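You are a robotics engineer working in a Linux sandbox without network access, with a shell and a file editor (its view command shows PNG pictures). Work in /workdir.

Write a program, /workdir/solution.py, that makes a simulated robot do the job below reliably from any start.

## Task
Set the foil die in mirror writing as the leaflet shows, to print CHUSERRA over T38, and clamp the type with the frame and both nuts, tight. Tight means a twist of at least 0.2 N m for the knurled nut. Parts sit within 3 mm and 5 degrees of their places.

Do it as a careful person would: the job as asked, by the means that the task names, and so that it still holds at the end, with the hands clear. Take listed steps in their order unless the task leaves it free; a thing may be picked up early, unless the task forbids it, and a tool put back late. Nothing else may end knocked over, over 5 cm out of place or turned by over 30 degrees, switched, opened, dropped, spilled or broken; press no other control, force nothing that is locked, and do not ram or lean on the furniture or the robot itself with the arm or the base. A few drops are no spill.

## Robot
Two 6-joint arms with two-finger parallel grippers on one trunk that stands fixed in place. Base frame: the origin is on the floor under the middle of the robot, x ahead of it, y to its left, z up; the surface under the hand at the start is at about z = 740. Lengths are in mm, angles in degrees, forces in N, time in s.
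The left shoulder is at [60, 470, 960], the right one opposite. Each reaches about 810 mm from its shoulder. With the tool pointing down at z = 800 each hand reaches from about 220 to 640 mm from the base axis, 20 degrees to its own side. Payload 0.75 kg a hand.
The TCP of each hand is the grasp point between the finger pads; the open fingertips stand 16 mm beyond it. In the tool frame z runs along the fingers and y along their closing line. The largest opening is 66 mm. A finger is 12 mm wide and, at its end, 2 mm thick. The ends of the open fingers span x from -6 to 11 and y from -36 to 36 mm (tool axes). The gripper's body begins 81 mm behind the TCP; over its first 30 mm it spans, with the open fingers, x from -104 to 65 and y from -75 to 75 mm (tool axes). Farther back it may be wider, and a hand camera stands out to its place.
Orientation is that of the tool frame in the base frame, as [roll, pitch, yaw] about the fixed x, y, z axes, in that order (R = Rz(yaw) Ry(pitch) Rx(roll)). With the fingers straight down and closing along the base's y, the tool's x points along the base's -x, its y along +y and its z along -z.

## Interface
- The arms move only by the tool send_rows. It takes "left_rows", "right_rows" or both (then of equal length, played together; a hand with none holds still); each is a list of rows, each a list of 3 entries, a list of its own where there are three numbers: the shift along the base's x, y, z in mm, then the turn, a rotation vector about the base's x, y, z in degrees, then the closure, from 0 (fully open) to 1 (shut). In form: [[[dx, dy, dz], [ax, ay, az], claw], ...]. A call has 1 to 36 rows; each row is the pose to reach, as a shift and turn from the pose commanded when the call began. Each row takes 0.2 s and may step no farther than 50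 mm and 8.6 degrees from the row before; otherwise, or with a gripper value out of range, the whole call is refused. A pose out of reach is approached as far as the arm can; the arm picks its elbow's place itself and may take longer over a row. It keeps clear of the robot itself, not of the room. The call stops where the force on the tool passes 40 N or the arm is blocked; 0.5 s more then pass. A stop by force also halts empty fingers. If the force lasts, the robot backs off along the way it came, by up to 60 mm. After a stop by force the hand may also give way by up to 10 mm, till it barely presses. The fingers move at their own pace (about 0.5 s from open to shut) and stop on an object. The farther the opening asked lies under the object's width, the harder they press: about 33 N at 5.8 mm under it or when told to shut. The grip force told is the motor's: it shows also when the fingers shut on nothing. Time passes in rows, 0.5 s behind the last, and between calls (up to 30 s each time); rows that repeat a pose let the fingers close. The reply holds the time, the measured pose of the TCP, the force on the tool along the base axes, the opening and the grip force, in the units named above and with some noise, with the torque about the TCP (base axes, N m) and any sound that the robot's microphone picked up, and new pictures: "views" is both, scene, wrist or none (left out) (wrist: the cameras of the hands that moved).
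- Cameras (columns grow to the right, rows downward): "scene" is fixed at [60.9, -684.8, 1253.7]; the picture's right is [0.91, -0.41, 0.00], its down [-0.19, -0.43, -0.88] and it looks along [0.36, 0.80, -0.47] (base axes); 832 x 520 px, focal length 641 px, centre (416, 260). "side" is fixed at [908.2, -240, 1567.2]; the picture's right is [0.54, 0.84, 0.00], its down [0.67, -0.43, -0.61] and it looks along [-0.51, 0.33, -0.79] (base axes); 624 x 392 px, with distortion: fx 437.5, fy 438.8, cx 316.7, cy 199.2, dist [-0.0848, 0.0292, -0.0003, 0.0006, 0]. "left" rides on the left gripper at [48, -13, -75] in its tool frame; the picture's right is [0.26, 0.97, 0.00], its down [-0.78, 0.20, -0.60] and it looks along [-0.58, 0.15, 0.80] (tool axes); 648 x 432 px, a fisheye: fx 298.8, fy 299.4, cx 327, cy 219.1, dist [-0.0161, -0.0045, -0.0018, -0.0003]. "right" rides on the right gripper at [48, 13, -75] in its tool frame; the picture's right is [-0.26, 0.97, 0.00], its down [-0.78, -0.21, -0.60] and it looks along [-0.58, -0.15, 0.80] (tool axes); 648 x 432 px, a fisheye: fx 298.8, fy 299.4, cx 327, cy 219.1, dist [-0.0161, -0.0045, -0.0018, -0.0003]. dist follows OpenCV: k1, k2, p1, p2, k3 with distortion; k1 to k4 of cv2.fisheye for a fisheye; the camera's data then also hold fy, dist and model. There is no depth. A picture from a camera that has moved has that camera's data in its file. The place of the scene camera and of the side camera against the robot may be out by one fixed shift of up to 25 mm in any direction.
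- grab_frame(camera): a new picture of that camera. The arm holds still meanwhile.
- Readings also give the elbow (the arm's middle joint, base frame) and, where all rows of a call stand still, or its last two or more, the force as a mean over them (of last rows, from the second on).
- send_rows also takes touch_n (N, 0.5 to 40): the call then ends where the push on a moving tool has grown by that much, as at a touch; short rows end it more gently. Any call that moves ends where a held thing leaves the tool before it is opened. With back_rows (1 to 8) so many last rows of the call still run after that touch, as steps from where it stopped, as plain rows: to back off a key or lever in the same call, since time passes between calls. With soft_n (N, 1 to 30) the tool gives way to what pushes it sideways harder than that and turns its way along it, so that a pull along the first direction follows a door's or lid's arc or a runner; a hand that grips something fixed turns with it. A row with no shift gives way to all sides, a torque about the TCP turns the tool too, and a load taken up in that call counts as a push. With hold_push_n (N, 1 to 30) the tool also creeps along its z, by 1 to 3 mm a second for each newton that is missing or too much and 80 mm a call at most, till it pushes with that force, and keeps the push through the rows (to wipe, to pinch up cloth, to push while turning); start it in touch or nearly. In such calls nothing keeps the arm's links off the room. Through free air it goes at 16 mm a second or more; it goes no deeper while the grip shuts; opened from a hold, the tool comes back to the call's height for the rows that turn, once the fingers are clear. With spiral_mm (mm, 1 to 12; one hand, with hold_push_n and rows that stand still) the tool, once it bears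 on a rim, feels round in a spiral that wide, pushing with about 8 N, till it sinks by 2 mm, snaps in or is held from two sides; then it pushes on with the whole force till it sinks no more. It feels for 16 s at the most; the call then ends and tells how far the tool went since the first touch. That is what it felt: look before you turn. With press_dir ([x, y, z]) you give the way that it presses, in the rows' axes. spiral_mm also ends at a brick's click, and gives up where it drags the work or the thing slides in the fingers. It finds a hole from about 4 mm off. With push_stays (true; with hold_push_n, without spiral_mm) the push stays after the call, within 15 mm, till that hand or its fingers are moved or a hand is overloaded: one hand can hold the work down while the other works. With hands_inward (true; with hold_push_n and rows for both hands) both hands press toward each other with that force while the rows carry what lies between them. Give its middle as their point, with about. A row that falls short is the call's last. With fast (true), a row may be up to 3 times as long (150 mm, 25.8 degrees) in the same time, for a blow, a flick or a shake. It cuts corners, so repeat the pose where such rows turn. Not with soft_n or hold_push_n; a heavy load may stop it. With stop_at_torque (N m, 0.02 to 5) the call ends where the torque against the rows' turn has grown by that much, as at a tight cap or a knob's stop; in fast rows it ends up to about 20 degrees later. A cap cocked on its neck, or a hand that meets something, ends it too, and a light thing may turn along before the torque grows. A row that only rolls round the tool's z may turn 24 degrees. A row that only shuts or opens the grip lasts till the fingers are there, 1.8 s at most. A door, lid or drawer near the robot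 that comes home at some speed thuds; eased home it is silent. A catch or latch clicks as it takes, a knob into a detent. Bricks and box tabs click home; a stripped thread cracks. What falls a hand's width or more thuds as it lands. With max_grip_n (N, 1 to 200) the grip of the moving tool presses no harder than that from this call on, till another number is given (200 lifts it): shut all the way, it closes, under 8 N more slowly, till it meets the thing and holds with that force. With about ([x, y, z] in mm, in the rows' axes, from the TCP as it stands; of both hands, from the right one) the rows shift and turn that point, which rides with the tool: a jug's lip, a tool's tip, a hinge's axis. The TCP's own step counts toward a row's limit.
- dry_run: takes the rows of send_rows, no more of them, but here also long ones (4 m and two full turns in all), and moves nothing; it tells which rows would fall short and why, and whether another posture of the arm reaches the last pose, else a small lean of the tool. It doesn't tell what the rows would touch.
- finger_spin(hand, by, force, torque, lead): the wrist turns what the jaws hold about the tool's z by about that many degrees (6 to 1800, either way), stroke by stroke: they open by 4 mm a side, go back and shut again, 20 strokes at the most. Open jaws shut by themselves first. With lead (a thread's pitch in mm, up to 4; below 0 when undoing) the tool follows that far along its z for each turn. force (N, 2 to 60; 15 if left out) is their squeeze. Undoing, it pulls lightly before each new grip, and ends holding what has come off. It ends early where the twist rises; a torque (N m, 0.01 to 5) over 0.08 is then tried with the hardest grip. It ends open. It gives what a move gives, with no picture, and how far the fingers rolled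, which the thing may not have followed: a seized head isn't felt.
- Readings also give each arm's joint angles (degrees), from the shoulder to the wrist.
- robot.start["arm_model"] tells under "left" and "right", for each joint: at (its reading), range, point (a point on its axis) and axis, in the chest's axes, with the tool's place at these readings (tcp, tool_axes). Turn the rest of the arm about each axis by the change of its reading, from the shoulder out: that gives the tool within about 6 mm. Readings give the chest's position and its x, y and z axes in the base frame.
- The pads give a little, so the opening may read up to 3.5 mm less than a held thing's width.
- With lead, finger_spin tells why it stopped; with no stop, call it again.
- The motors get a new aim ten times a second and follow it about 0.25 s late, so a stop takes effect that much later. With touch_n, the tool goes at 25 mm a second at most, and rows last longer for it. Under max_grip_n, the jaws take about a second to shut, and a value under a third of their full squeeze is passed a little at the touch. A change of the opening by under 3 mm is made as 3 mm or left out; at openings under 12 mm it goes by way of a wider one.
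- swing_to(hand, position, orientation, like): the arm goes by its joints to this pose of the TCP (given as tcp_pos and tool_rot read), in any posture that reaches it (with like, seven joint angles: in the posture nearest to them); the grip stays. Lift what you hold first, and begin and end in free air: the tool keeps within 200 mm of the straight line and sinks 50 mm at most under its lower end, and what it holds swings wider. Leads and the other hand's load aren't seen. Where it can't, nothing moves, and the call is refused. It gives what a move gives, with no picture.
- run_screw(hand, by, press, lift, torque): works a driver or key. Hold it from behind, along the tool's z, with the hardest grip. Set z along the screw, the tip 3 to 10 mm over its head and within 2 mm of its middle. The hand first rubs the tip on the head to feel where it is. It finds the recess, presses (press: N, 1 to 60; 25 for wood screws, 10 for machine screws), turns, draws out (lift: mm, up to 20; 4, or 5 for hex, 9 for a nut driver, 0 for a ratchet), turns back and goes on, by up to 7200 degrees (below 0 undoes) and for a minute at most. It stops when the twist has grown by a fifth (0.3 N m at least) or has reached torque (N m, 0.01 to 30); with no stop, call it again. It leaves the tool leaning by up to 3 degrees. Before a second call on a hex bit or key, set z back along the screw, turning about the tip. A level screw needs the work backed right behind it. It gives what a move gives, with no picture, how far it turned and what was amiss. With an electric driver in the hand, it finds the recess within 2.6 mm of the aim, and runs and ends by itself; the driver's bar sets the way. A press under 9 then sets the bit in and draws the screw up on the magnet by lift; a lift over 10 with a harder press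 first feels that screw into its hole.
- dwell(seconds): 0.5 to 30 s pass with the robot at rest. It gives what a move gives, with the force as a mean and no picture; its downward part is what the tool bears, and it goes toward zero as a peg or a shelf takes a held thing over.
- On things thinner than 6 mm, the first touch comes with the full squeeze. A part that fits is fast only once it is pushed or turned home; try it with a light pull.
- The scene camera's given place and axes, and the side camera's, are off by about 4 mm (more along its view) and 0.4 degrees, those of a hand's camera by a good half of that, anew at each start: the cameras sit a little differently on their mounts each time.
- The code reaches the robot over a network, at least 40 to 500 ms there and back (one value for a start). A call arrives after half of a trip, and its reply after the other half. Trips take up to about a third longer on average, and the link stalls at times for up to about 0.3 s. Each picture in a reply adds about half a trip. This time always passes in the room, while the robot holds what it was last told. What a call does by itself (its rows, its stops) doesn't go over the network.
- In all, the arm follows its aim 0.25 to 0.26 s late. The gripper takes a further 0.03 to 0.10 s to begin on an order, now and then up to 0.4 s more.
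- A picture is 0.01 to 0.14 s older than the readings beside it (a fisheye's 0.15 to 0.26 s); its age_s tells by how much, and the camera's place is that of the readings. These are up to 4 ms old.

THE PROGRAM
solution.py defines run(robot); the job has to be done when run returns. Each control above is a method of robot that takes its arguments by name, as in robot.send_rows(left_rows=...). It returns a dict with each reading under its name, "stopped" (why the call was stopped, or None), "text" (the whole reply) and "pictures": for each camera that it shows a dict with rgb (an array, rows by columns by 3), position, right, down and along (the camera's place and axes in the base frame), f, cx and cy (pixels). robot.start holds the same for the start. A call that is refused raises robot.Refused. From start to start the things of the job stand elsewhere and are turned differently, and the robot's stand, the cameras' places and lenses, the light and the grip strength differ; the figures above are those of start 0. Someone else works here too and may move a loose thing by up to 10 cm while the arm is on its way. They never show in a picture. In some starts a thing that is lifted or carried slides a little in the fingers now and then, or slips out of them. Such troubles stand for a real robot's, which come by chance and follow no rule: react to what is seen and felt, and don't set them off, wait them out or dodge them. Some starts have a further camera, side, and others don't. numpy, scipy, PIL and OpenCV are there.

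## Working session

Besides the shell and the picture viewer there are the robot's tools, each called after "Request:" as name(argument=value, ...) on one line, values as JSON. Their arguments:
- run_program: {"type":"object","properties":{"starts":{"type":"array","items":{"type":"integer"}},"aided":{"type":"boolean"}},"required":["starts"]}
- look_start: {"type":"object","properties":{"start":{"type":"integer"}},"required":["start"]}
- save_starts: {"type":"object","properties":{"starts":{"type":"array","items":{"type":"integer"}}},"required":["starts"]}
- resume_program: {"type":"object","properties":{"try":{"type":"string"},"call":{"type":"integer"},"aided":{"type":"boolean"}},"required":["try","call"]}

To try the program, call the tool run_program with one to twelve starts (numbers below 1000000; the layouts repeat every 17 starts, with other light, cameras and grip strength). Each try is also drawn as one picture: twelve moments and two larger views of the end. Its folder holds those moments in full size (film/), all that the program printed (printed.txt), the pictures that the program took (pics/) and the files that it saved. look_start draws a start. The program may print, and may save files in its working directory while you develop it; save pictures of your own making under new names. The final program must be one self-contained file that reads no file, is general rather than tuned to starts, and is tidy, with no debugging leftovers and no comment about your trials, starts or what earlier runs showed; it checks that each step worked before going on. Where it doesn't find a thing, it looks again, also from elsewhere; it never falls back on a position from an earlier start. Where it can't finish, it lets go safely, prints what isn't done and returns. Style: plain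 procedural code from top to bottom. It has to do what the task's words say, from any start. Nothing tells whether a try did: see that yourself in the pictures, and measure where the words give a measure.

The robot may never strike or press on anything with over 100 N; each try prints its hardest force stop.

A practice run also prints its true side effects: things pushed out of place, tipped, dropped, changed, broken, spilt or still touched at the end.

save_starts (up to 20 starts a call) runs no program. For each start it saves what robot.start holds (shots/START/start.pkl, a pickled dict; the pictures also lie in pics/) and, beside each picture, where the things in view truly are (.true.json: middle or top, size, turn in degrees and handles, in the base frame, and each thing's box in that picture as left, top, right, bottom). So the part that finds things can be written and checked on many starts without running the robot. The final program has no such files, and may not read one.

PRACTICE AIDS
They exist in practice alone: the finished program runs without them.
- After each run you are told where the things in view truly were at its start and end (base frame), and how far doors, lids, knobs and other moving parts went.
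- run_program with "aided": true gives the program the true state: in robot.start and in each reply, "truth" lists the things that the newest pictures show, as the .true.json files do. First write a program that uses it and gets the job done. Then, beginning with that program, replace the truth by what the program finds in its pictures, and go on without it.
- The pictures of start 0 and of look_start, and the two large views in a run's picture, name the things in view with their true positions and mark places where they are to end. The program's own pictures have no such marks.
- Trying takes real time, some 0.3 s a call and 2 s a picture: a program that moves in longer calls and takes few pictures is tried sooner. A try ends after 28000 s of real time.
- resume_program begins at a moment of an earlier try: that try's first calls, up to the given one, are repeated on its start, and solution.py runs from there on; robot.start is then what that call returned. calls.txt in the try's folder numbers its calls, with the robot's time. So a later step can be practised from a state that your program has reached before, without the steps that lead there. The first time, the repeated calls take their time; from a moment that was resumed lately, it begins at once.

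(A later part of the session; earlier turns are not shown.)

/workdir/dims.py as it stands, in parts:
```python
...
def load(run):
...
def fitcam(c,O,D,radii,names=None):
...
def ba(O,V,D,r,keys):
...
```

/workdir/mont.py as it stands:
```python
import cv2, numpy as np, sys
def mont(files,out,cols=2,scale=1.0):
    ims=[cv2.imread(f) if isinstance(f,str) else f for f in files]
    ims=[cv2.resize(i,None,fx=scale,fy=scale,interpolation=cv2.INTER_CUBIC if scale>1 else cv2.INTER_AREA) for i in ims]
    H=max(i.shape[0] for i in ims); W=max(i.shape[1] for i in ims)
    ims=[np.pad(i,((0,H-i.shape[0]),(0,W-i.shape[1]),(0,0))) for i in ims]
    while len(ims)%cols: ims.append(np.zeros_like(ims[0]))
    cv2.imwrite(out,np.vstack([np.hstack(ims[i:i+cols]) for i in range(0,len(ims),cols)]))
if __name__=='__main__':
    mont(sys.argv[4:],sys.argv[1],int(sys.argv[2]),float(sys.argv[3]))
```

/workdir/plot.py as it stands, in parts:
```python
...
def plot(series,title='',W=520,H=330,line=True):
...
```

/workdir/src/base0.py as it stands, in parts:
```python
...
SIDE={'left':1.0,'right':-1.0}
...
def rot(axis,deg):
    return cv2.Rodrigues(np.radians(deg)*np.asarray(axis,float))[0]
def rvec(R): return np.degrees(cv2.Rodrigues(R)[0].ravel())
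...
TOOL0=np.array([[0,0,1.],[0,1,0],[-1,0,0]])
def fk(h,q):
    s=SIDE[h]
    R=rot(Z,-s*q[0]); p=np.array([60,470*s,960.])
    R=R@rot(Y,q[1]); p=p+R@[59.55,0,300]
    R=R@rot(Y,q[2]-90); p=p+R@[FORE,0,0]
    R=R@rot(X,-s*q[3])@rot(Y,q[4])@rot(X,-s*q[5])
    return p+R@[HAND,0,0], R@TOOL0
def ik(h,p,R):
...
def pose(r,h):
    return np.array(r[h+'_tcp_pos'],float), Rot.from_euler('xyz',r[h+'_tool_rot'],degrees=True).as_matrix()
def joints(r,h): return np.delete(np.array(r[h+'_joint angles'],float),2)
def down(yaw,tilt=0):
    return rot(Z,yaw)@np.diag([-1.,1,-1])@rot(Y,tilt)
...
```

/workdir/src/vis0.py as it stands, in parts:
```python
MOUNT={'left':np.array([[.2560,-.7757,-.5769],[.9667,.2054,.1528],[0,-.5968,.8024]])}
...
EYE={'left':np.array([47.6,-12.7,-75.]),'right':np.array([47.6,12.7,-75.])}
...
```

View /workdir/v/a.png

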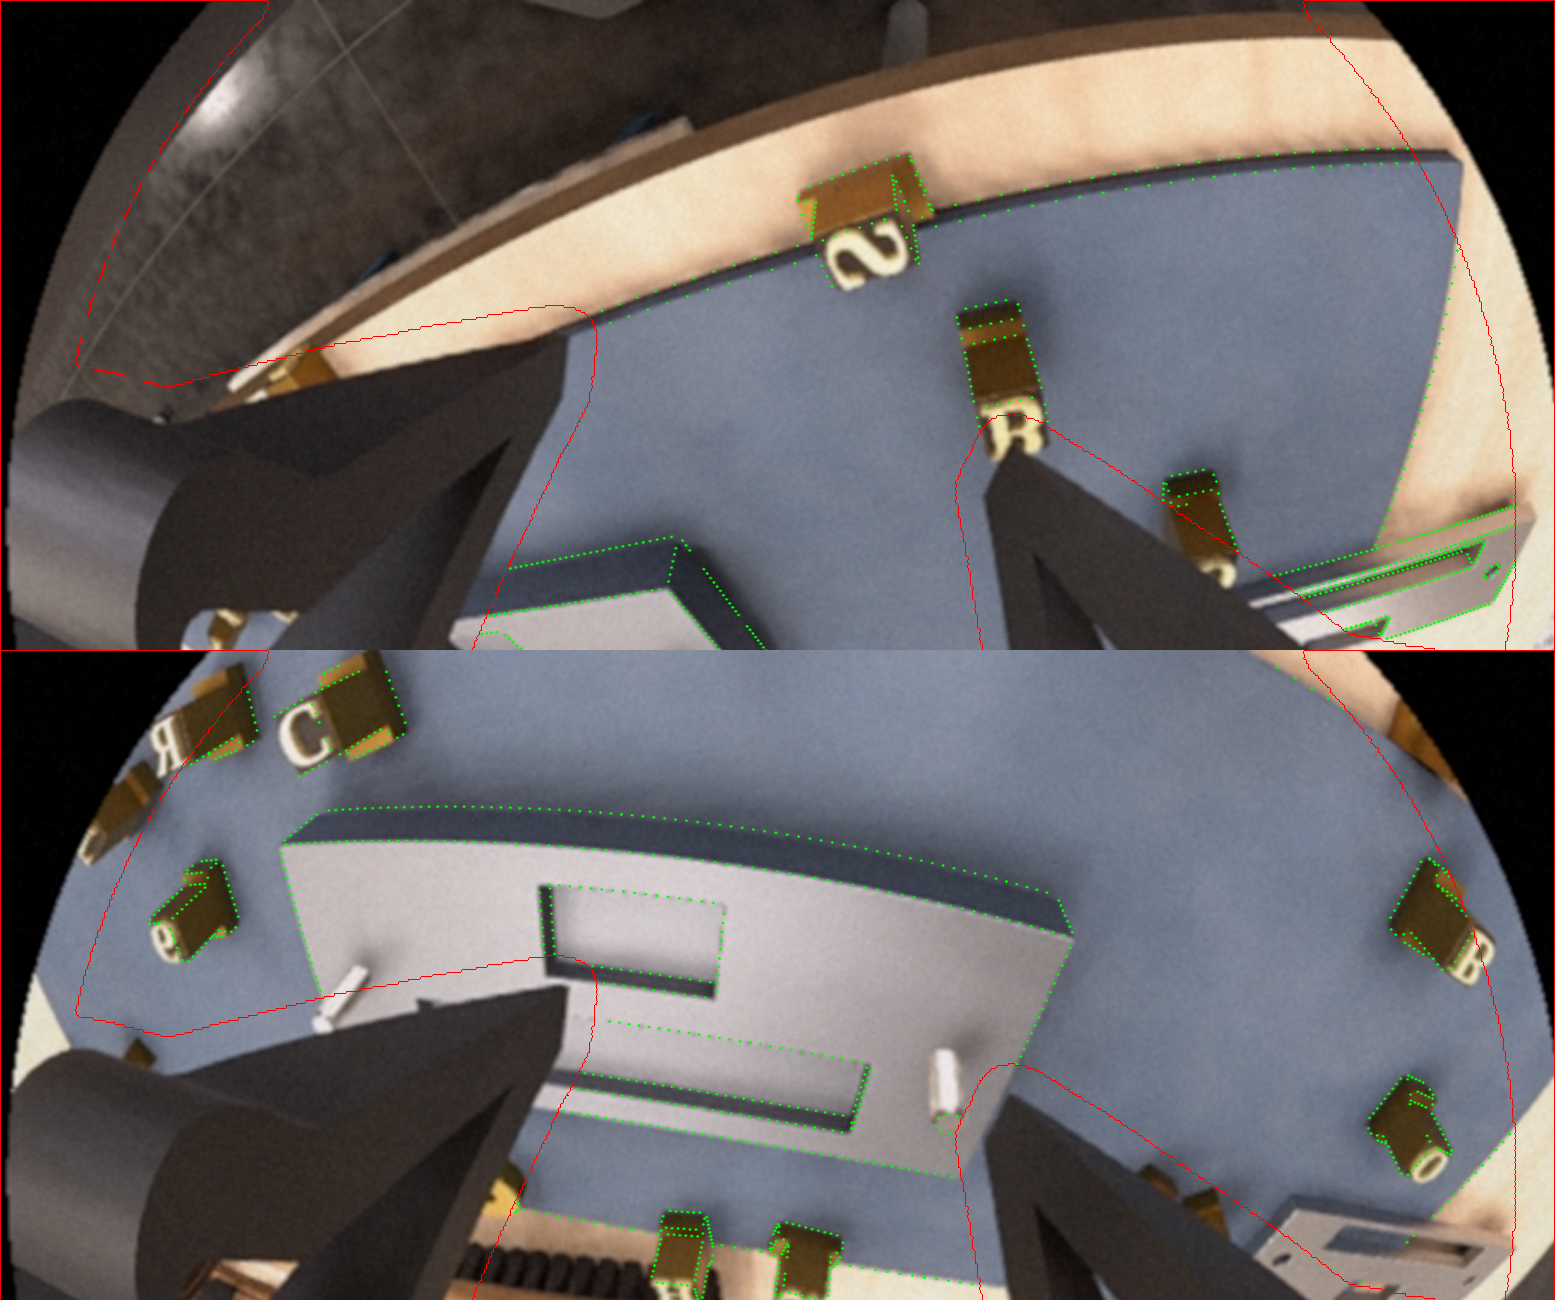

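```bash
cd /workdir; cat > t.py <<'E'
exec(open('dims.py').read())
O,V=load('004_start13'); O,D,C=pickle.load(open('cams13.pkl','rb'))
for gam in (1.0,2.2):
    O,D,C=pickle.load(open('cams13.pkl','rb')); D['hh']=19.8
    for c,(R,t) in zip(V,C):
        c.R,c.t=R,t; c.img=cv2.GaussianBlur(200*(c.rgb.astype(np.float32)/200)**gam,(0,0),.6)
    V2=[c for c in V if fitcam(c,O,D,[2])[0]>150]
    for r in [2]*7: e=ba(O,V2,D,r,list(D))
    print(gam,e,{k:round(float(v),2) for k,v in D.items()})
    N=[fitcam(c,O,D,[3,2,2])[0] for c in V]
    pickle.dump((O,D,[(c.R,c.t) for c in V],N),open(f'cams13_{gam}.pkl','wb'))
E
python3 t.py
cat > armfit.py <<'E'
exec(open('dims.py').read())
def frames(h,q):
    s=SIDE[h]; F=[]
    R=rot(Z,-s*q[0]); p=np.array([60,470*s,960.]); F.append((p,-s*Z))
    R=R@rot(Y,q[1]); F.append((p,R@Y)); p=p+R@[59.55,0,300]
    R=R@rot(Y,q[2]-90); F.append((p,R@Y)); F.append((p,-s*R@X)); p=p+R@[FORE,0,0]
    R=R@rot(X,-s*q[3]); F.append((p,R@Y)); R=R@rot(Y,q[4]); F.append((p,-s*R@X)); R=R@rot(X,-s*q[5])
    return F,p+R@[HAND,0,0],R@TOOL0
def grav(h,q):
    F,p,R=frames(h,q)
    M=[(1,.8,F[1][0]*.33+F[2][0]*.67),(2,.32,F[2][0]*.65+F[4][0]*.35),(3,.41,F[2][0]*.16+F[4][0]*.84),(4,.115,F[4][0]*.77+p*.23),(5,.85,p+R@[-8,0,-100])]
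    return np.array([sum(np.cross((c-F[i][0])/1000,[0,0,-9.81*m])@F[i][1] for j,m,c in M if j>=i) for i in range(6)])
E
cat > t.py <<'E'
exec(open('armfit.py').read())
O,V=load('004_start13'); O,D,C,N=pickle.load(open('cams13_1.0.pkl','rb'))
for h in SIDE:
    I=[i for i,c in enumerate(V) if c.h==h and N[i]>200]
    Q=[ik(h,*pose(V[i].r,h)) for i in I]; G=[grav(h,q) for q in Q]
    def f(x):
        o=[]
        for i,q,g in zip(I,Q,G):
            p,R=fk(h,q+x[:6]+x[12:18]*g+x[18:24]*np.tanh(g/.05)); Rc=R@rot(x[9:12],1)@MOUNT[h]; t=p+R@(EYE[h]+x[6:9])
            o.append(np.r_[rvec(C[i][0]@Rc.T)*3,C[i][1]-t])
        return np.r_[np.ravel(o),x/sig]
    for sig in (np.r_[[3]*6,[2]*3,[.3]*3,[1e-3]*12],np.r_[[3]*6,[2]*3,[.3]*3,[3]*6,[1e-3]*6],np.r_[[3]*6,[2]*3,[.3]*3,[3]*6,[1]*6]):
        s=least_squares(f,np.zeros(24),loss='soft_l1'); r=s.fun[:-24].reshape(-1,6)/[3,3,3,1,1,1]
        print(h,s.x[:6],s.x[6:12],s.x[12:18],s.x[18:],'\n   rms',r.std(0))
    for i,q,g,e in zip(I,Q,G,r): print(i,np.round(q),np.round(g,1),e)
E
python3 t.py
```

```text
1.0 0.2329134792089509 {'hl': 92.5, 'hw': 40.35, 'hh': 19.29, 'ax': 58.9, 'a0': 5.4, 'a1': 30.46, 'bx': 20.34, 'b0': -30.87, 'b1': -5.83, 'pd': 6.22, 'sx': 75.15, 'sr': 2.98, 'fl': 90.17, 'fw': 30.14, 'fax': 59.55, 'fa0': 9.33, 'fa1': 26.6, 'fbx': 21.11, 'fb0': -26.71, 'fb1': -9.44, 'fsx': 75.12, 'fr': 4.33, 'sh': 7.86, 'fh': 7.56, 'gh': 27.96, 'fd': 11.96, 'dw': -0.28}
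2.2 0.19282874464987826 {'hl': 92.26, 'hw': 40.12, 'hh': 19.59, 'ax': 58.93, 'a0': 5.29, 'a1': 30.58, 'bx': 20.48, 'b0': -30.85, 'b1': -5.61, 'pd': 6.82, 'sx': 75.04, 'sr': 2.94, 'fl': 90.0, 'fw': 29.97, 'fax': 59.69, 'fa0': 9.13, 'fa1': 26.73, 'fbx': 21.36, 'fb0': -26.92, 'fb1': -9.22, 'fsx': 75.04, 'fr': 4.63, 'sh': 8.01, 'fh': 8.09, 'gh': 28.1, 'fd': 12.03, 'dw': -0.17}
left [ 0.47 -0.68  1.28  0.5  -2.48  2.39] [ 3.18 -0.07 -1.28  0.15 -0.23 -0.03] [-0.  0.  0. -0. -0.  0.] [-0. -0.  0. -0. -0.  0.] 
   rms [0.26 0.27 0.14 0.88 2.32 0.96]
left [ 0.46 -1.58  1.62  0.48 -2.2   2.4 ] [ 3.41 -0.17  0.41  0.13 -0.16 -0.02] [-0.    0.09 -0.11 -0.55 -0.54  0.07] [ 0. -0.  0.  0. -0.  0.] 
   rms [0.25 0.29 0.13 0.87 2.28 0.54]
left [ 0.45 -1.43  1.49  0.48 -2.2   2.4 ] [ 3.38 -0.15  0.38  0.12 -0.17 -0.02] [-0.    0.09 -0.11 -1.15 -0.23  0.08] [ 0.   -0.14  0.15  0.09 -0.08  0.18] 
   rms [0.26 0.28 0.13 0.89 2.26 0.54]
0 [ 45.  18. 110.   0.  55.  45.] [ 0.   6.6  3.3  0.   0.  -0. ] [ 0.05  0.06  0.08 -0.1  -1.34  0.32]
1 [ 45.  17. 110.   0.  55.  45.] [ 0.   6.6  3.3  0.   0.  -0. ] [-0.14  0.09 -0.05  0.11 -0.34  0.08]
2 [ 45.  17. 110.  -0.  55.  45.] [ 0.   6.6  3.3  0.   0.  -0. ] [-0.07  0.02 -0.08 -0.33 -0.39  0.11]
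3 [ 45.  17. 110.   0.  55.  45.] [ 0.   6.6  3.3  0.   0.  -0. ] [-0.09 -0.14 -0.15 -0.25  0.04 -0.06]
4 [ 45.  17. 110.   0.  55.  45.] [ 0.   6.6  3.3  0.   0.  -0. ] [-0.01  0.11  0.04 -0.06 -0.82  0.18]
5 [ 66.  36.  84.   2.  60. -57.] [ 0.   8.6  3.7 -0.1  0.   0. ] [-0.11 -0.17  0.04 -2.05 -3.64 -0.93]
6 [ 67.  34.  81.  -3.  68. 100.] [ 0.   8.5  3.7  0.1 -0.1 -0. ] [-0.77 -0.41 -0.22 -1.36  7.3  -0.6 ]
7 [ 55.  12. 128.  -8.  29.  24.] [ 0.   5.6  2.9  0.1  0.2 -0. ] [ 0.22 -0.02  0.16 -0.29 -3.11 -0.89]
8 [ 52.  11. 118.   1.  54.  75.] [ 0.   5.7  3.2  0.  -0.  -0. ] [-0.11  0.07 -0.03 -0.26 -1.78  0.38]
9 [ 38.  37.  83.  -7.  67. -44.] [ 0.   8.6  3.6  0.  -0.1  0. ] [0.01 0.1  0.11 0.38 0.34 0.03]
10 [ 33.  29.  89.   1.  63. -60.] [ 0.   8.   3.7 -0.1  0.   0. ] [0.06 0.21 0.13 0.55 0.91 0.46]
11 [  39.   51.   54.    3.   76. -110.] [ 0.   9.9  4.  -0.1 -0.1  0. ] [-0.15  0.13 -0.04 -0.11  1.48 -0.38]
12 [ 37.  52.  50.   7.  82. -93.] [ 0.  10.   4.  -0.2 -0.1  0. ] [-0.23  0.01  0.06  0.19  2.97 -0.03]
13 [42. 59. 39. -6. 81. 76.] [ 0.  10.5  4.2  0.2  0.  -0. ] [ 0.63 -1.36  0.33 -4.04  4.05 -1.82]
14 [ 30.  18. 119.   7.  41. 129.] [ 0.   6.1  2.8 -0.  -0.  -0. ] [-0.13  0.02  0.01  0.15  1.11 -0.19]
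15 [ 34.  12. 116.  -2.  48.  14.] [ 0.   6.1  3.4  0.   0.1 -0. ] [ 0.08 -0.09 -0.   -0.39  0.61 -0.11]
16 [53. 27. 95.  0. 44. -0.] [ 0.   7.9  3.8 -0.   0.3  0. ] [-0.04 -0.16  0.03 -0.61 -1.06 -0.16]
17 [54. 32. 91. -0. 34.  0.] [ 0.   8.5  3.9  0.   0.4 -0. ] [-0.07 -0.24  0.01 -0.69 -0.45  0.02]
18 [54. 35. 79.  0. 66. 90.] [ 0.   8.7  3.8  0.1 -0.  -0. ] [-0.34 -0.13 -0.04 -0.63  0.33  0.57]
19 [ 54.  36.  79.  -0.  66. -90.] [ 0.   8.7  3.8 -0.1 -0.   0. ] [-0.26  0.19  0.02 -0.49 -1.05  0.78]
20 [ 53.  31.  92.   4.  51. 156.] [ 0.   8.   3.6 -0.   0.  -0. ] [-0.23  0.08  0.07 -0.48 -0.24  0.9 ]
21 [ 58.  32.  88. -14.  51.  58.] [ 0.   8.4  3.8  0.2  0.1 -0. ] [-0.11 -0.06  0.12 -0.66 -0.84 -0.08]
22 [ 50.  33.  88.  14.  51. -57.] [ 0.   8.4  3.8 -0.2  0.1  0. ] [-0.03  0.02 -0.09 -0.06 -0.73  0.65]
23 [ 19.   8. 129.  -0.  31.  -0.] [ 0.   5.3  3.1 -0.   0.3 -0. ] [-0.4   0.24 -0.41  0.47  4.68 -0.12]
24 [ 19.  10. 127.   1.  19.  -1.] [ 0.   5.7  3.3 -0.   0.4  0. ] [ 0.27  0.14  0.02  0.14  2.46 -0.43]
25 [ 19.  13. 118.  -0.  50.  90.] [ 0.   5.9  3.2  0.1 -0.  -0. ] [ 0.11  0.07  0.04  0.67  2.5  -0.03]
26 [ 19.  13. 117.  -0.  50. -90.] [ 0.   5.9  3.2 -0.1 -0.   0. ] [ 0.23  0.08 -0.04  0.26  1.16  0.13]
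27 [ 17.   8. 127.   6.  38. 153.] [ 0.   5.2  3.  -0.   0.  -0. ] [-0.02 -0.11 -0.09 -0.85  2.88 -0.26]
28 [ 25.  11. 124. -19.  38.  66.] [ 0.   5.6  3.1  0.2  0.1 -0. ] [ 0.44  0.12  0.29  0.37  1.12 -0.09]
29 [ 13.  11. 124.  19.  37. -66.] [ 0.   5.7  3.1 -0.2  0.1  0. ] [ 0.22  0.07 -0.07  0.19  2.4   0.36]
right [ 1.39  0.27 -0.38 -3.5  -0.07  0.57] [ 1.26  0.8   2.38  0.04 -0.14 -0.  ] [ 0. -0. -0. -0. -0. -0.] [ 0.  0. -0. -0. -0. -0.] 
   rms [0.38 0.43 0.99 1.   0.63 1.33]
right [ 1.37  0.39  0.47 -3.52 -0.18  0.57] [ 1.46  0.9   1.13  0.02 -0.13 -0.  ] [ 0.    0.   -0.24 -0.3  -0.28 -0.05] [-0.  0.  0. -0. -0. -0.] 
   rms [0.38 0.42 0.99 0.82 0.68 1.37]
right [ 1.37  0.35  0.42 -3.52 -0.19  0.57] [ 1.45  0.91  1.13  0.02 -0.14 -0.  ] [-0.    0.   -0.24 -0.18 -0.2  -0.04] [-0.    0.04  0.05 -0.02 -0.02 -0.1 ] 
   rms [0.38 0.42 0.99 0.83 0.67 1.37]
30 [ 45.  17. 110.   0.  54.  45.] [ 0.   6.5  3.3  0.   0.  -0. ] [ 0.03 -0.21 -0.01 -0.91  0.03 -0.55]
31 [ 45.  17. 110.   0.  54.  45.] [ 0.   6.5  3.3  0.   0.  -0. ] [ 0.   -0.22 -0.02 -0.94  0.17 -0.59]
32 [ 45.  17. 110.  -0.  54.  45.] [ 0.   6.5  3.3  0.   0.  -0. ] [ 0.09 -0.22 -0.01 -1.05  0.09 -0.71]
33 [ 45.  17. 110.   0.  54.  45.] [ 0.   6.5  3.3  0.   0.  -0. ] [ 0.05 -0.18  0.02 -0.83  0.01 -0.58]
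34 [ 45.  17. 110.  -0.  54.  45.] [ 0.   6.5  3.3  0.   0.  -0. ] [ 0.09 -0.15  0.03 -1.02 -0.1  -0.64]
35 [51. 37. 85. 16. 59. 86.] [ 0.   8.5  3.6 -0.1 -0.  -0. ] [ 0.19 -0.02  0.07  0.12 -0.08  0.28]
36 [58. 29. 91.  1. 52. -5.] [ 0.   8.1  3.8 -0.   0.2  0. ] [-0.08 -0.17  0.08 -0.1  -0.11 -0.52]
37 [ 59.  36.  84.  -5.  67. -32.] [ 0.   8.5  3.5  0.  -0.1  0. ] [-0.17  0.03  0.05  0.5   1.06  0.33]
38 [ 59.  35.  81.  -6.  78. -29.] [ 0.   8.4  3.6  0.1 -0.2  0. ] [-0.08  0.07  0.04  0.02  0.7   0.24]
39 [ 31.  32.  93.   1.  56. 136.] [ 0.   7.9  3.3  0.  -0.1 -0. ] [ 0.37  0.24 -0.2   0.45 -1.23  0.08]
40 [ 33.  23. 100.  -4.  47.  16.] [ 0.   7.5  3.7  0.1  0.2 -0. ] [ 0.24 -0.35 -0.08 -1.46 -1.56 -0.92]
41 [ 54.  32.  92.  -7.  65. -34.] [ 0.   8.   3.4  0.  -0.1  0. ] [-0.04  0.04  0.02  0.08  0.83  0.34]
42 [ 48.  19. 105.   4.  52. -32.] [ 0.   7.   3.6 -0.1  0.1  0. ] [-0.17 -0.11 -0.02 -0.81  0.48  0.12]
43 [ 25.  28.  97.  -0.  55. -99.] [ 0.   7.6  3.4 -0.  -0.   0. ] [-1.72  1.78 -4.85 -1.19  1.97  6.18]
45 [ 40.  67.  25.   9.  87. 100.] [ 0.  10.7  4.2 -0.1 -0.  -0. ] [-0.08  0.52  0.07  1.64 -0.04 -0.92]
46 [ 40.  21. 113.  12.  49.  78.] [ 0.   6.5  2.9 -0.1 -0.1 -0. ] [ 0.23 -0.06 -0.    0.11  0.37  0.41]
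48 [56. 33. 85.  0. 48.  0.] [0.  8.6 4.  0.  0.3 0. ] [-0.13 -0.19  0.01  0.1   0.29 -0.39]
49 [56. 38. 80. -0. 38.  0.] [ 0.   9.1  4.1  0.   0.4 -0. ] [-0.13 -0.07 -0.09  0.6   0.11  0.03]
50 [ 56.  43.  67.   0.  72. -90.] [ 0.   9.3  3.9 -0.1 -0.   0. ] [0.02 0.26 0.04 1.35 0.33 0.71]
51 [56. 43. 67. -0. 72. 90.] [ 0.   9.4  3.9  0.1 -0.  -0. ] [ 0.06  0.14  0.03  0.25 -0.1   0.29]
52 [  58.   37.   81.   -4.   56. -156.] [0.  8.7 3.7 0.  0.  0. ] [0.01 0.37 0.08 0.78 0.31 0.26]
53 [ 52.  39.  77.  14.  56. -56.] [ 0.   9.1  3.9 -0.2  0.1  0. ] [-0.19  0.15  0.08  0.83  0.52  0.73]
54 [ 60.  39.  77. -13.  56.  56.] [ 0.   9.1  3.9  0.2  0.2 -0. ] [-0.16  0.05 -0.04  0.54 -0.   -0.04]
```

```bash
cd /workdir
cat > t.py <<'E'
exec(open('armfit.py').read())
import plot
L=pickle.load(open('runs/004_start13/log.pkl','rb'))
S=[[] for i in range(6)]; S2=[]
for h in SIDE:
    G=[e for e in L if e[0]=='go' and e[1]==h]; A=[]
    for a,e in zip(G[:-1],G[1:]):
        if len(e[2])<3: continue
        qc=ik(h,*e[2][-1]); q=joints(e[3],h); d=qc-ik(h,*a[2][-1]); A.append((d,q-qc,grav(h,q)))
    A=np.array(A)
    for i in range(6):
        for sg in (1,-1):
            m=A[:,0,i]*sg>(3 if i==1 else 1); S[i].append((A[m,2,i] if i in(1,2,4) else A[m,0,i],A[m,1,i]))
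            print(h,i,sg,m.sum(),A[m,1,i].mean().round(2),A[m,1,i].std().round(2))
mont.mont([plot.plot(S[i],f'joint {i}',line=False) for i in range(6)],'v/a.png',3)
E
python3 t.py | paste - - 
```

```text
left 0 1 9 -0.19 0.16	left 0 -1 10 0.18 0.13
left 1 1 12 0.18 0.2	left 1 -1 10 2.2 0.34
left 2 1 9 -0.1 0.13	left 2 -1 17 0.66 0.23
left 3 1 13 -0.11 0.21	left 3 -1 9 0.13 0.16
left 4 1 11 -0.17 0.22	left 4 -1 14 0.26 0.24
left 5 1 15 -0.34 0.26	left 5 -1 15 0.1 0.23
right 0 1 9 -0.14 0.09	right 0 -1 6 0.21 0.16
right 1 1 11 0.47 0.24	right 1 -1 9 2.23 0.34
right 2 1 9 -0.08 0.19	right 2 -1 13 0.49 0.33
right 3 1 8 -0.08 0.11	right 3 -1 10 0.13 0.14
right 4 1 11 -0.17 0.28	right 4 -1 11 0.35 0.23
right 5 1 13 -0.18 0.17	right 5 -1 11 0.27 0.21
```

View /workdir/v/a.png

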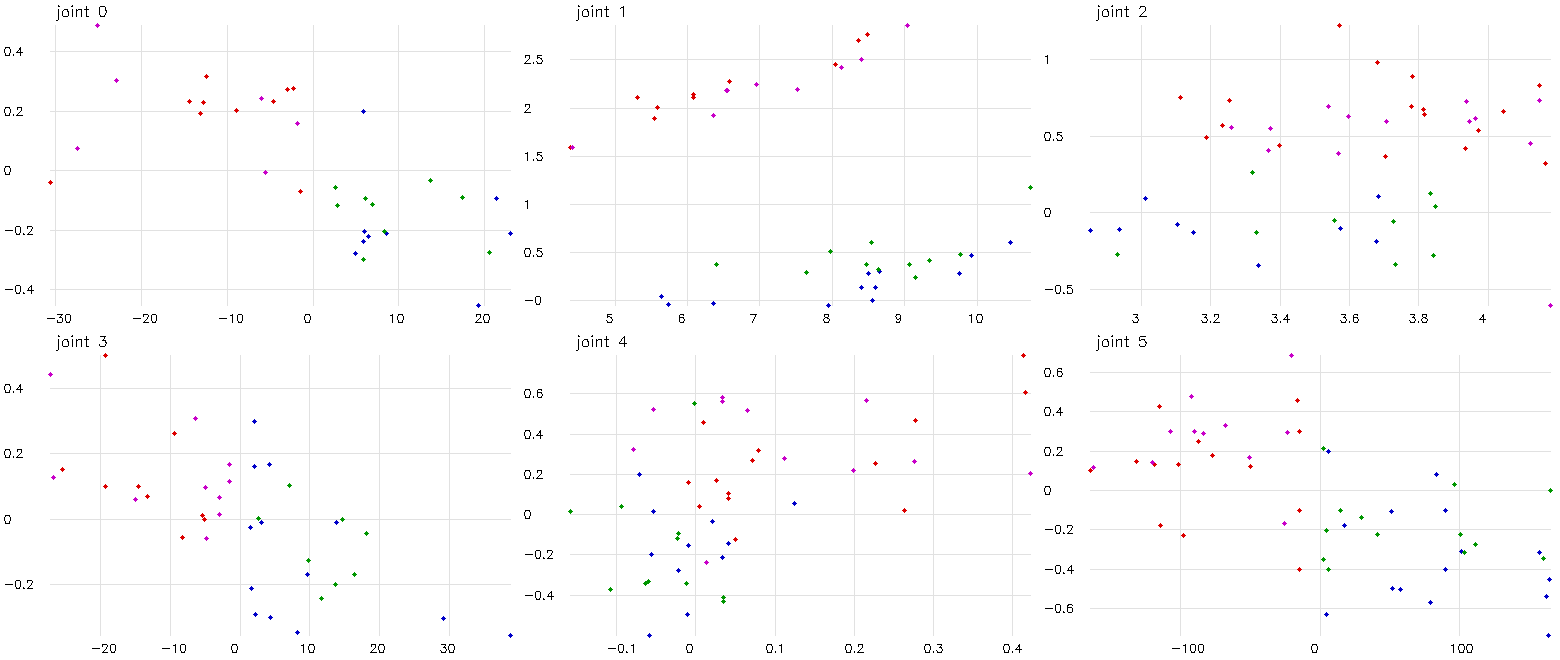

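```bash
cd /workdir; cat > exp/common.py <<'E'
LOG=[]
class S: cmd={}; c={'left':0,'right':0}; off={'left':np.array([0.47,-0.68,1.28,0.5,-2.48,2.39]),'right':np.array([1.39,0.27,-0.38,-3.5,-0.07,0.57])}
def q_now(h):
    q=ik(h,*pose(S.r,h)); j=joints(S.r,h)
    return j if q is None else (q+j)/2
def here(h):
    p,R=pose(S.r,h); q=joints(S.r,h); p0,R0=fk(h,q); p1,R1=fk(h,q+S.off[h])
    return p+p1-p0,R1@R0.T@R
def send(robot,h,Q,**kw):
    p0,R0=fk(h,S.cmd[h])
    rows=[[list(p-p0),list(rvec(R@R0.T)),S.c[h]] for p,R in (fk(h,q) for q in Q)]
    S.r=robot.send_rows(**{h+'_rows':rows},**kw)
    S.cmd[h]=np.array(Q[-1])
    LOG.append(('go',h,np.array(Q),S.r))
    if S.r['stopped']:
        print('STOP',S.r['stopped']); S.cmd[h]=q_now(h)-lag(h,q_now(h),np.zeros(6))
def lag(h,q,s):
    p,R=fk(h,q); w=p-HAND*R[:,2]; tau=0.0175*np.hypot(w[0]-60,w[1]-470*SIDE[h])
    return np.array([0,0.03+.178*tau,.25,0,.05,0])-s*np.array([.17,.53+.068*tau,.35,.11,.24,.2])
def ramp(h,q0,q1,step):
    n=1
    while True:
        P=[fk(h,q0+(q1-q0)*i/n) for i in range(n+1)]
        if all(np.linalg.norm(b[0]-a[0])<=step and np.linalg.norm(rvec(b[1]@a[1].T))<8.3 for a,b in zip(P,P[1:])): break
        n+=1
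    return [q0+(q1-q0)*(i+1)/n for i in range(n)]
def aim(h,qt,fine=False):
    q=q_now(h); e=qt-q; s=np.sign(e); c=S.cmd[h]
    a=qt-lag(h,qt,s*(.7 if fine else 1)) 
    if fine: a[1]=qt[1]-lag(h,qt,s*.9)[1]; a=s*np.maximum(s*a,s*(c+e))
    return np.where(np.abs(e)>[.06,.12,.15,.12,.12,.25],a,c)
def go(robot,h,p,R,step=30,tol=None,tries=6,**kw):
    p=np.array(p,float); qt=ik(h,p,R)
    if qt is None or qt[1]>69 or abs(qt[5])>172: print('skip',h,p); return False
    qt=qt-S.off[h]; Q=ramp(h,S.cmd[h],aim(h,qt),step)
    for i in range(0,len(Q),35): send(robot,h,Q[i:i+35]+[Q[i:i+35][-1]],**kw)
    errs=[np.linalg.norm(here(h)[0]-p)]
    while tol and errs[-1]>tol and len(errs)<=tries:
        send(robot,h,ramp(h,S.cmd[h],aim(h,qt,True),step)); errs.append(np.linalg.norm(here(h)[0]-p))
    if tol: print('go',np.round(errs,1),here(h)[0]-p,rvec(here(h)[1]@R.T))
    return True
def grip(robot,h,c,**kw):
    S.c[h]=c; send(robot,h,[S.cmd[h]]*2,**kw); print('grip',c,S.r[h+'_grip_width'],S.r[h+'_finger_force'])
def pic(robot,cam):
    r=robot.grab_frame(camera=cam)
    LOG.append(('pic',cam,S.r,r))
def begin(robot):
    S.r=robot.start; LOG.append(('start',None,None,S.r))
    for h in SIDE:
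        p=np.array([330,SIDE[h]*280,960.])
        S.r=robot.swing_to(hand=h,position=list(p),orientation=[180,0,180]); S.cmd[h]=ik(h,p,down(0))
def truth(name,r=None):
    for e in LOG[::-1]:
        T=[t for t in e[3].get('truth',[]) if t['name']==name]
        if T: return T
def run(robot):
    try: main(robot)
    finally: pickle.dump(LOG,open('log.pkl','wb'))
E
cat > exp/e2.py <<'E'
def main(robot):
    begin(robot); h='right'
    go(robot,h,[400,-100,860],down(0)); q0=S.cmd[h].copy(); amp=np.array([1,1,1,1,1,1])
    for u in list(np.arange(1,31)*.05)+list(1.5-np.arange(1,31)*.05): send(robot,h,[q0+amp*u])
    rng=np.random.default_rng(0)
    for k in range(8):
        p=np.array([400,-100,830])+rng.uniform(-40,40,3)*[1,1,0]; R=down(rng.uniform(-60,100))
        go(robot,h,p+[0,0,25],R); go(robot,h,p,R,tol=.5,step=12)
    # grasp C
    c=np.array([317.4,-50.2,0]); R=down(-73+180)
    go(robot,h,c+[0,0,830],R,tol=2); pic(robot,h); grip(robot,h,.5)
    go(robot,h,c+[0,0,778],R,tol=1,step=12); pic(robot,h)
    grip(robot,h,1-14/66); pic(robot,h); grip(robot,h,1); pic(robot,h)
    go(robot,h,c+[0,0,830],R,tol=2); pic(robot,h)
    print(truth('letter c type'),here(h))
    # over the holder: holder at 388.1,20.6 yaw -90.3
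    RH=rot(Z,-90.3); tH=np.array([388.1,20.6,748])
    t=tH+RH@[51,18,0]; R=down(-90.3+180)
    go(robot,h,t+[0,0,80],R); pic(robot,h)
    go(robot,h,t+[0,0,56],R,tol=.7,step=10); pic(robot,h)
    go(robot,h,t+[0,0,42],R,step=4); print(here(h)[0]-t,S.r[h+'_force']); pic(robot,h); pic(robot,'scene')
    print(truth('letter c type'))
    grip(robot,h,1-21/66); go(robot,h,t+[0,0,90],R); pic(robot,h)
    print(truth('letter c type'),truth('type holder'))
E
cat src/base0.py exp/common.py exp/e2.py > solution.py
```

```text
(no output)
```

Request:
run_program(starts=[13], aided=true)

```text
start 13: the program ran to its end; ended at 196 s after 142 calls; force stops 0; side effects: none; picture: runs/005_start13/film.png
truly, at the start (base frame, mm): type holder middle [388.0, 21.0, 768.0], turned -90.0 degrees; letter c type middle [318.0, -50.0, 762.0], turned -73.0 degrees; letter h type middle [505.0, 35.0, 762.0], turned 100.0 degrees; letter u type middle [259.0, 29.0, 747.0], turned -178.0 degrees; letter s type middle [269.0, 195.0, 754.0], turned 4.0 degrees; letter e type middle [444.0, 214.0, 762.0], turned 135.0 degrees; letter r type middle [496.0, 115.0, 762.0], turned 91.0 degrees; letter r type middle [312.0, -98.0, 762.0], turned 97.0 degrees; letter a type middle [455.0, -224.0, 762.0], turned 35.0 degrees; letter t type middle [333.0, -151.0, 762.0], turned -146.0 degrees; figure three type middle [496.0, 78.0, 762.0], turned -9.0 degrees; figure eight type middle [468.0, -298.0, 762.0], turned -70.0 degrees; clamp frame middle [452.0, 337.0, 752.0], turned 93.0 degrees; knurled nut middle [491.0, -40.0, 753.0], turned -136.0 degrees; knurled nut middle [315.0, -196.0, 753.0], turned -35.0 degrees; letter o type middle [374.0, 260.0, 762.0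], turned -90.0 degrees
truly, at the end (base frame, mm): type holder middle [388.0, 21.0, 768.0], turned -90.0 degrees; letter c type middle [406.0, -30.0, 775.0], turned -90.0 degrees; letter h type middle [505.0, 35.0, 762.0], turned 100.0 degrees; letter u type middle [259.0, 29.0, 747.0], turned -178.0 degrees; letter s type middle [269.0, 195.0, 754.0], turned 4.0 degrees; letter e type middle [444.0, 214.0, 762.0], turned 135.0 degrees; letter r type middle [496.0, 115.0, 762.0], turned 91.0 degrees; letter r type middle [312.0, -98.0, 762.0], turned 97.0 degrees; letter a type middle [455.0, -224.0, 762.0], turned 35.0 degrees; letter t type middle [333.0, -151.0, 762.0], turned -146.0 degrees; figure three type middle [496.0, 78.0, 762.0], turned -9.0 degrees; figure eight type middle [468.0, -298.0, 762.0], turned -70.0 degrees; clamp frame middle [452.0, 337.0, 752.0], turned 93.0 degrees; knurled nut middle [491.0, -40.0, 753.0], turned -136.0 degrees; knurled nut middle [315.0, -196.0, 753.0], turned -35.0 degrees; type board middle [393.0, 21.0, 744.0], turned -90.0 degrees
go [1.6 2.  1.2 1.8 1.5 0.6 0.3] [-0.2  -0.09 -0.24] [-0.16  0.04 -0.24]
go [2.1 1.3 1.6 2.6 1.  2.3 3.3] [2.28 0.36 2.32] [ 0.17 -0.37  0.1 ]
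go [1.5 1.7 1.3 0.8 0.8 1.2 3.2] [0.06 0.92 3.07] [-0.08 -0.13 -0.08]
go [1.5 0.9 0.9 1.5 2.6 1.9 1.2] [-0.73 -0.33  0.85] [-0.02 -0.06  0.07]
go [1.6 0.7 0.7 0.8 1.  0.4] [ 0.09 -0.1   0.38] [ 0.07 -0.22  0.06]
go [0.5 0.4] [ 0.29  0.04 -0.3 ] [-0.06 -0.12  0.03]
go [0.6 2.5 1.2 1.8 2.8 1.  0.8] [-0.76 -0.3  -0.08] [-0.03  0.05 -0.15]
go [1.4 1.7 2.  0.9 2.5 2.3 0.6] [ 0.38 -0.13  0.38] [ 0.05 -0.12 -0.21]
go [1.1] [-0.69  0.41 -0.76] [ 0.2   0.05 -0.12]
grip 0.5 32.9 0.0
go [0.9] [-0.27 -0.02 -0.83] [ 0.29 -0.07  0.23]
grip 0.7878787878787878 15.4 12.0
grip 1 15.1 33.1
go [1.9] [ 1.75 -0.16 -0.81] [-0.06 -0.13 -0.14]
[{'name': 'letter c type', 'centre': [320.0, -50.0, 815.0], 'size': [14.0, 24.0, 28.0], 'yaw': -73.0, 'tilt': 0, 'foot_top_z': [801.0, 829.0]}] (array([319.15, -50.36, 829.19]), array([[ 0.29, -0.96,  0.  ],
       [-0.96, -0.29, -0.  ],
       [ 0.  , -0.  , -1.  ]]))
go [0.5] [ 0.2  -0.41  0.15] [ 0.21 -0.24 -0.13]
[-0.68 -0.23 42.09] [-14.0, -15.3, 3.1]
[{'name': 'letter c type', 'centre': [406.0, -30.0, 776.0], 'size': [14.0, 24.0, 28.0], 'yaw': -91.0, 'tilt': 0, 'foot_top_z': [761.0, 790.0]}]
grip 0.6818181818181819 21.1 0.0
[{'name': 'letter c type', 'centre': [406.0, -30.0, 775.0], 'size': [14.0, 24.0, 28.0], 'yaw': -90.0, 'tilt': 0, 'foot_top_z': [761.0, 789.0]}] [{'name': 'type holder', 'centre': [388.0, 21.0, 768.0], 'size': [185.0, 80.0, 40.0], 'yaw': -90.0, 'tilt': 0, 'foot_top_z': [748.0, 788.0]}]
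```

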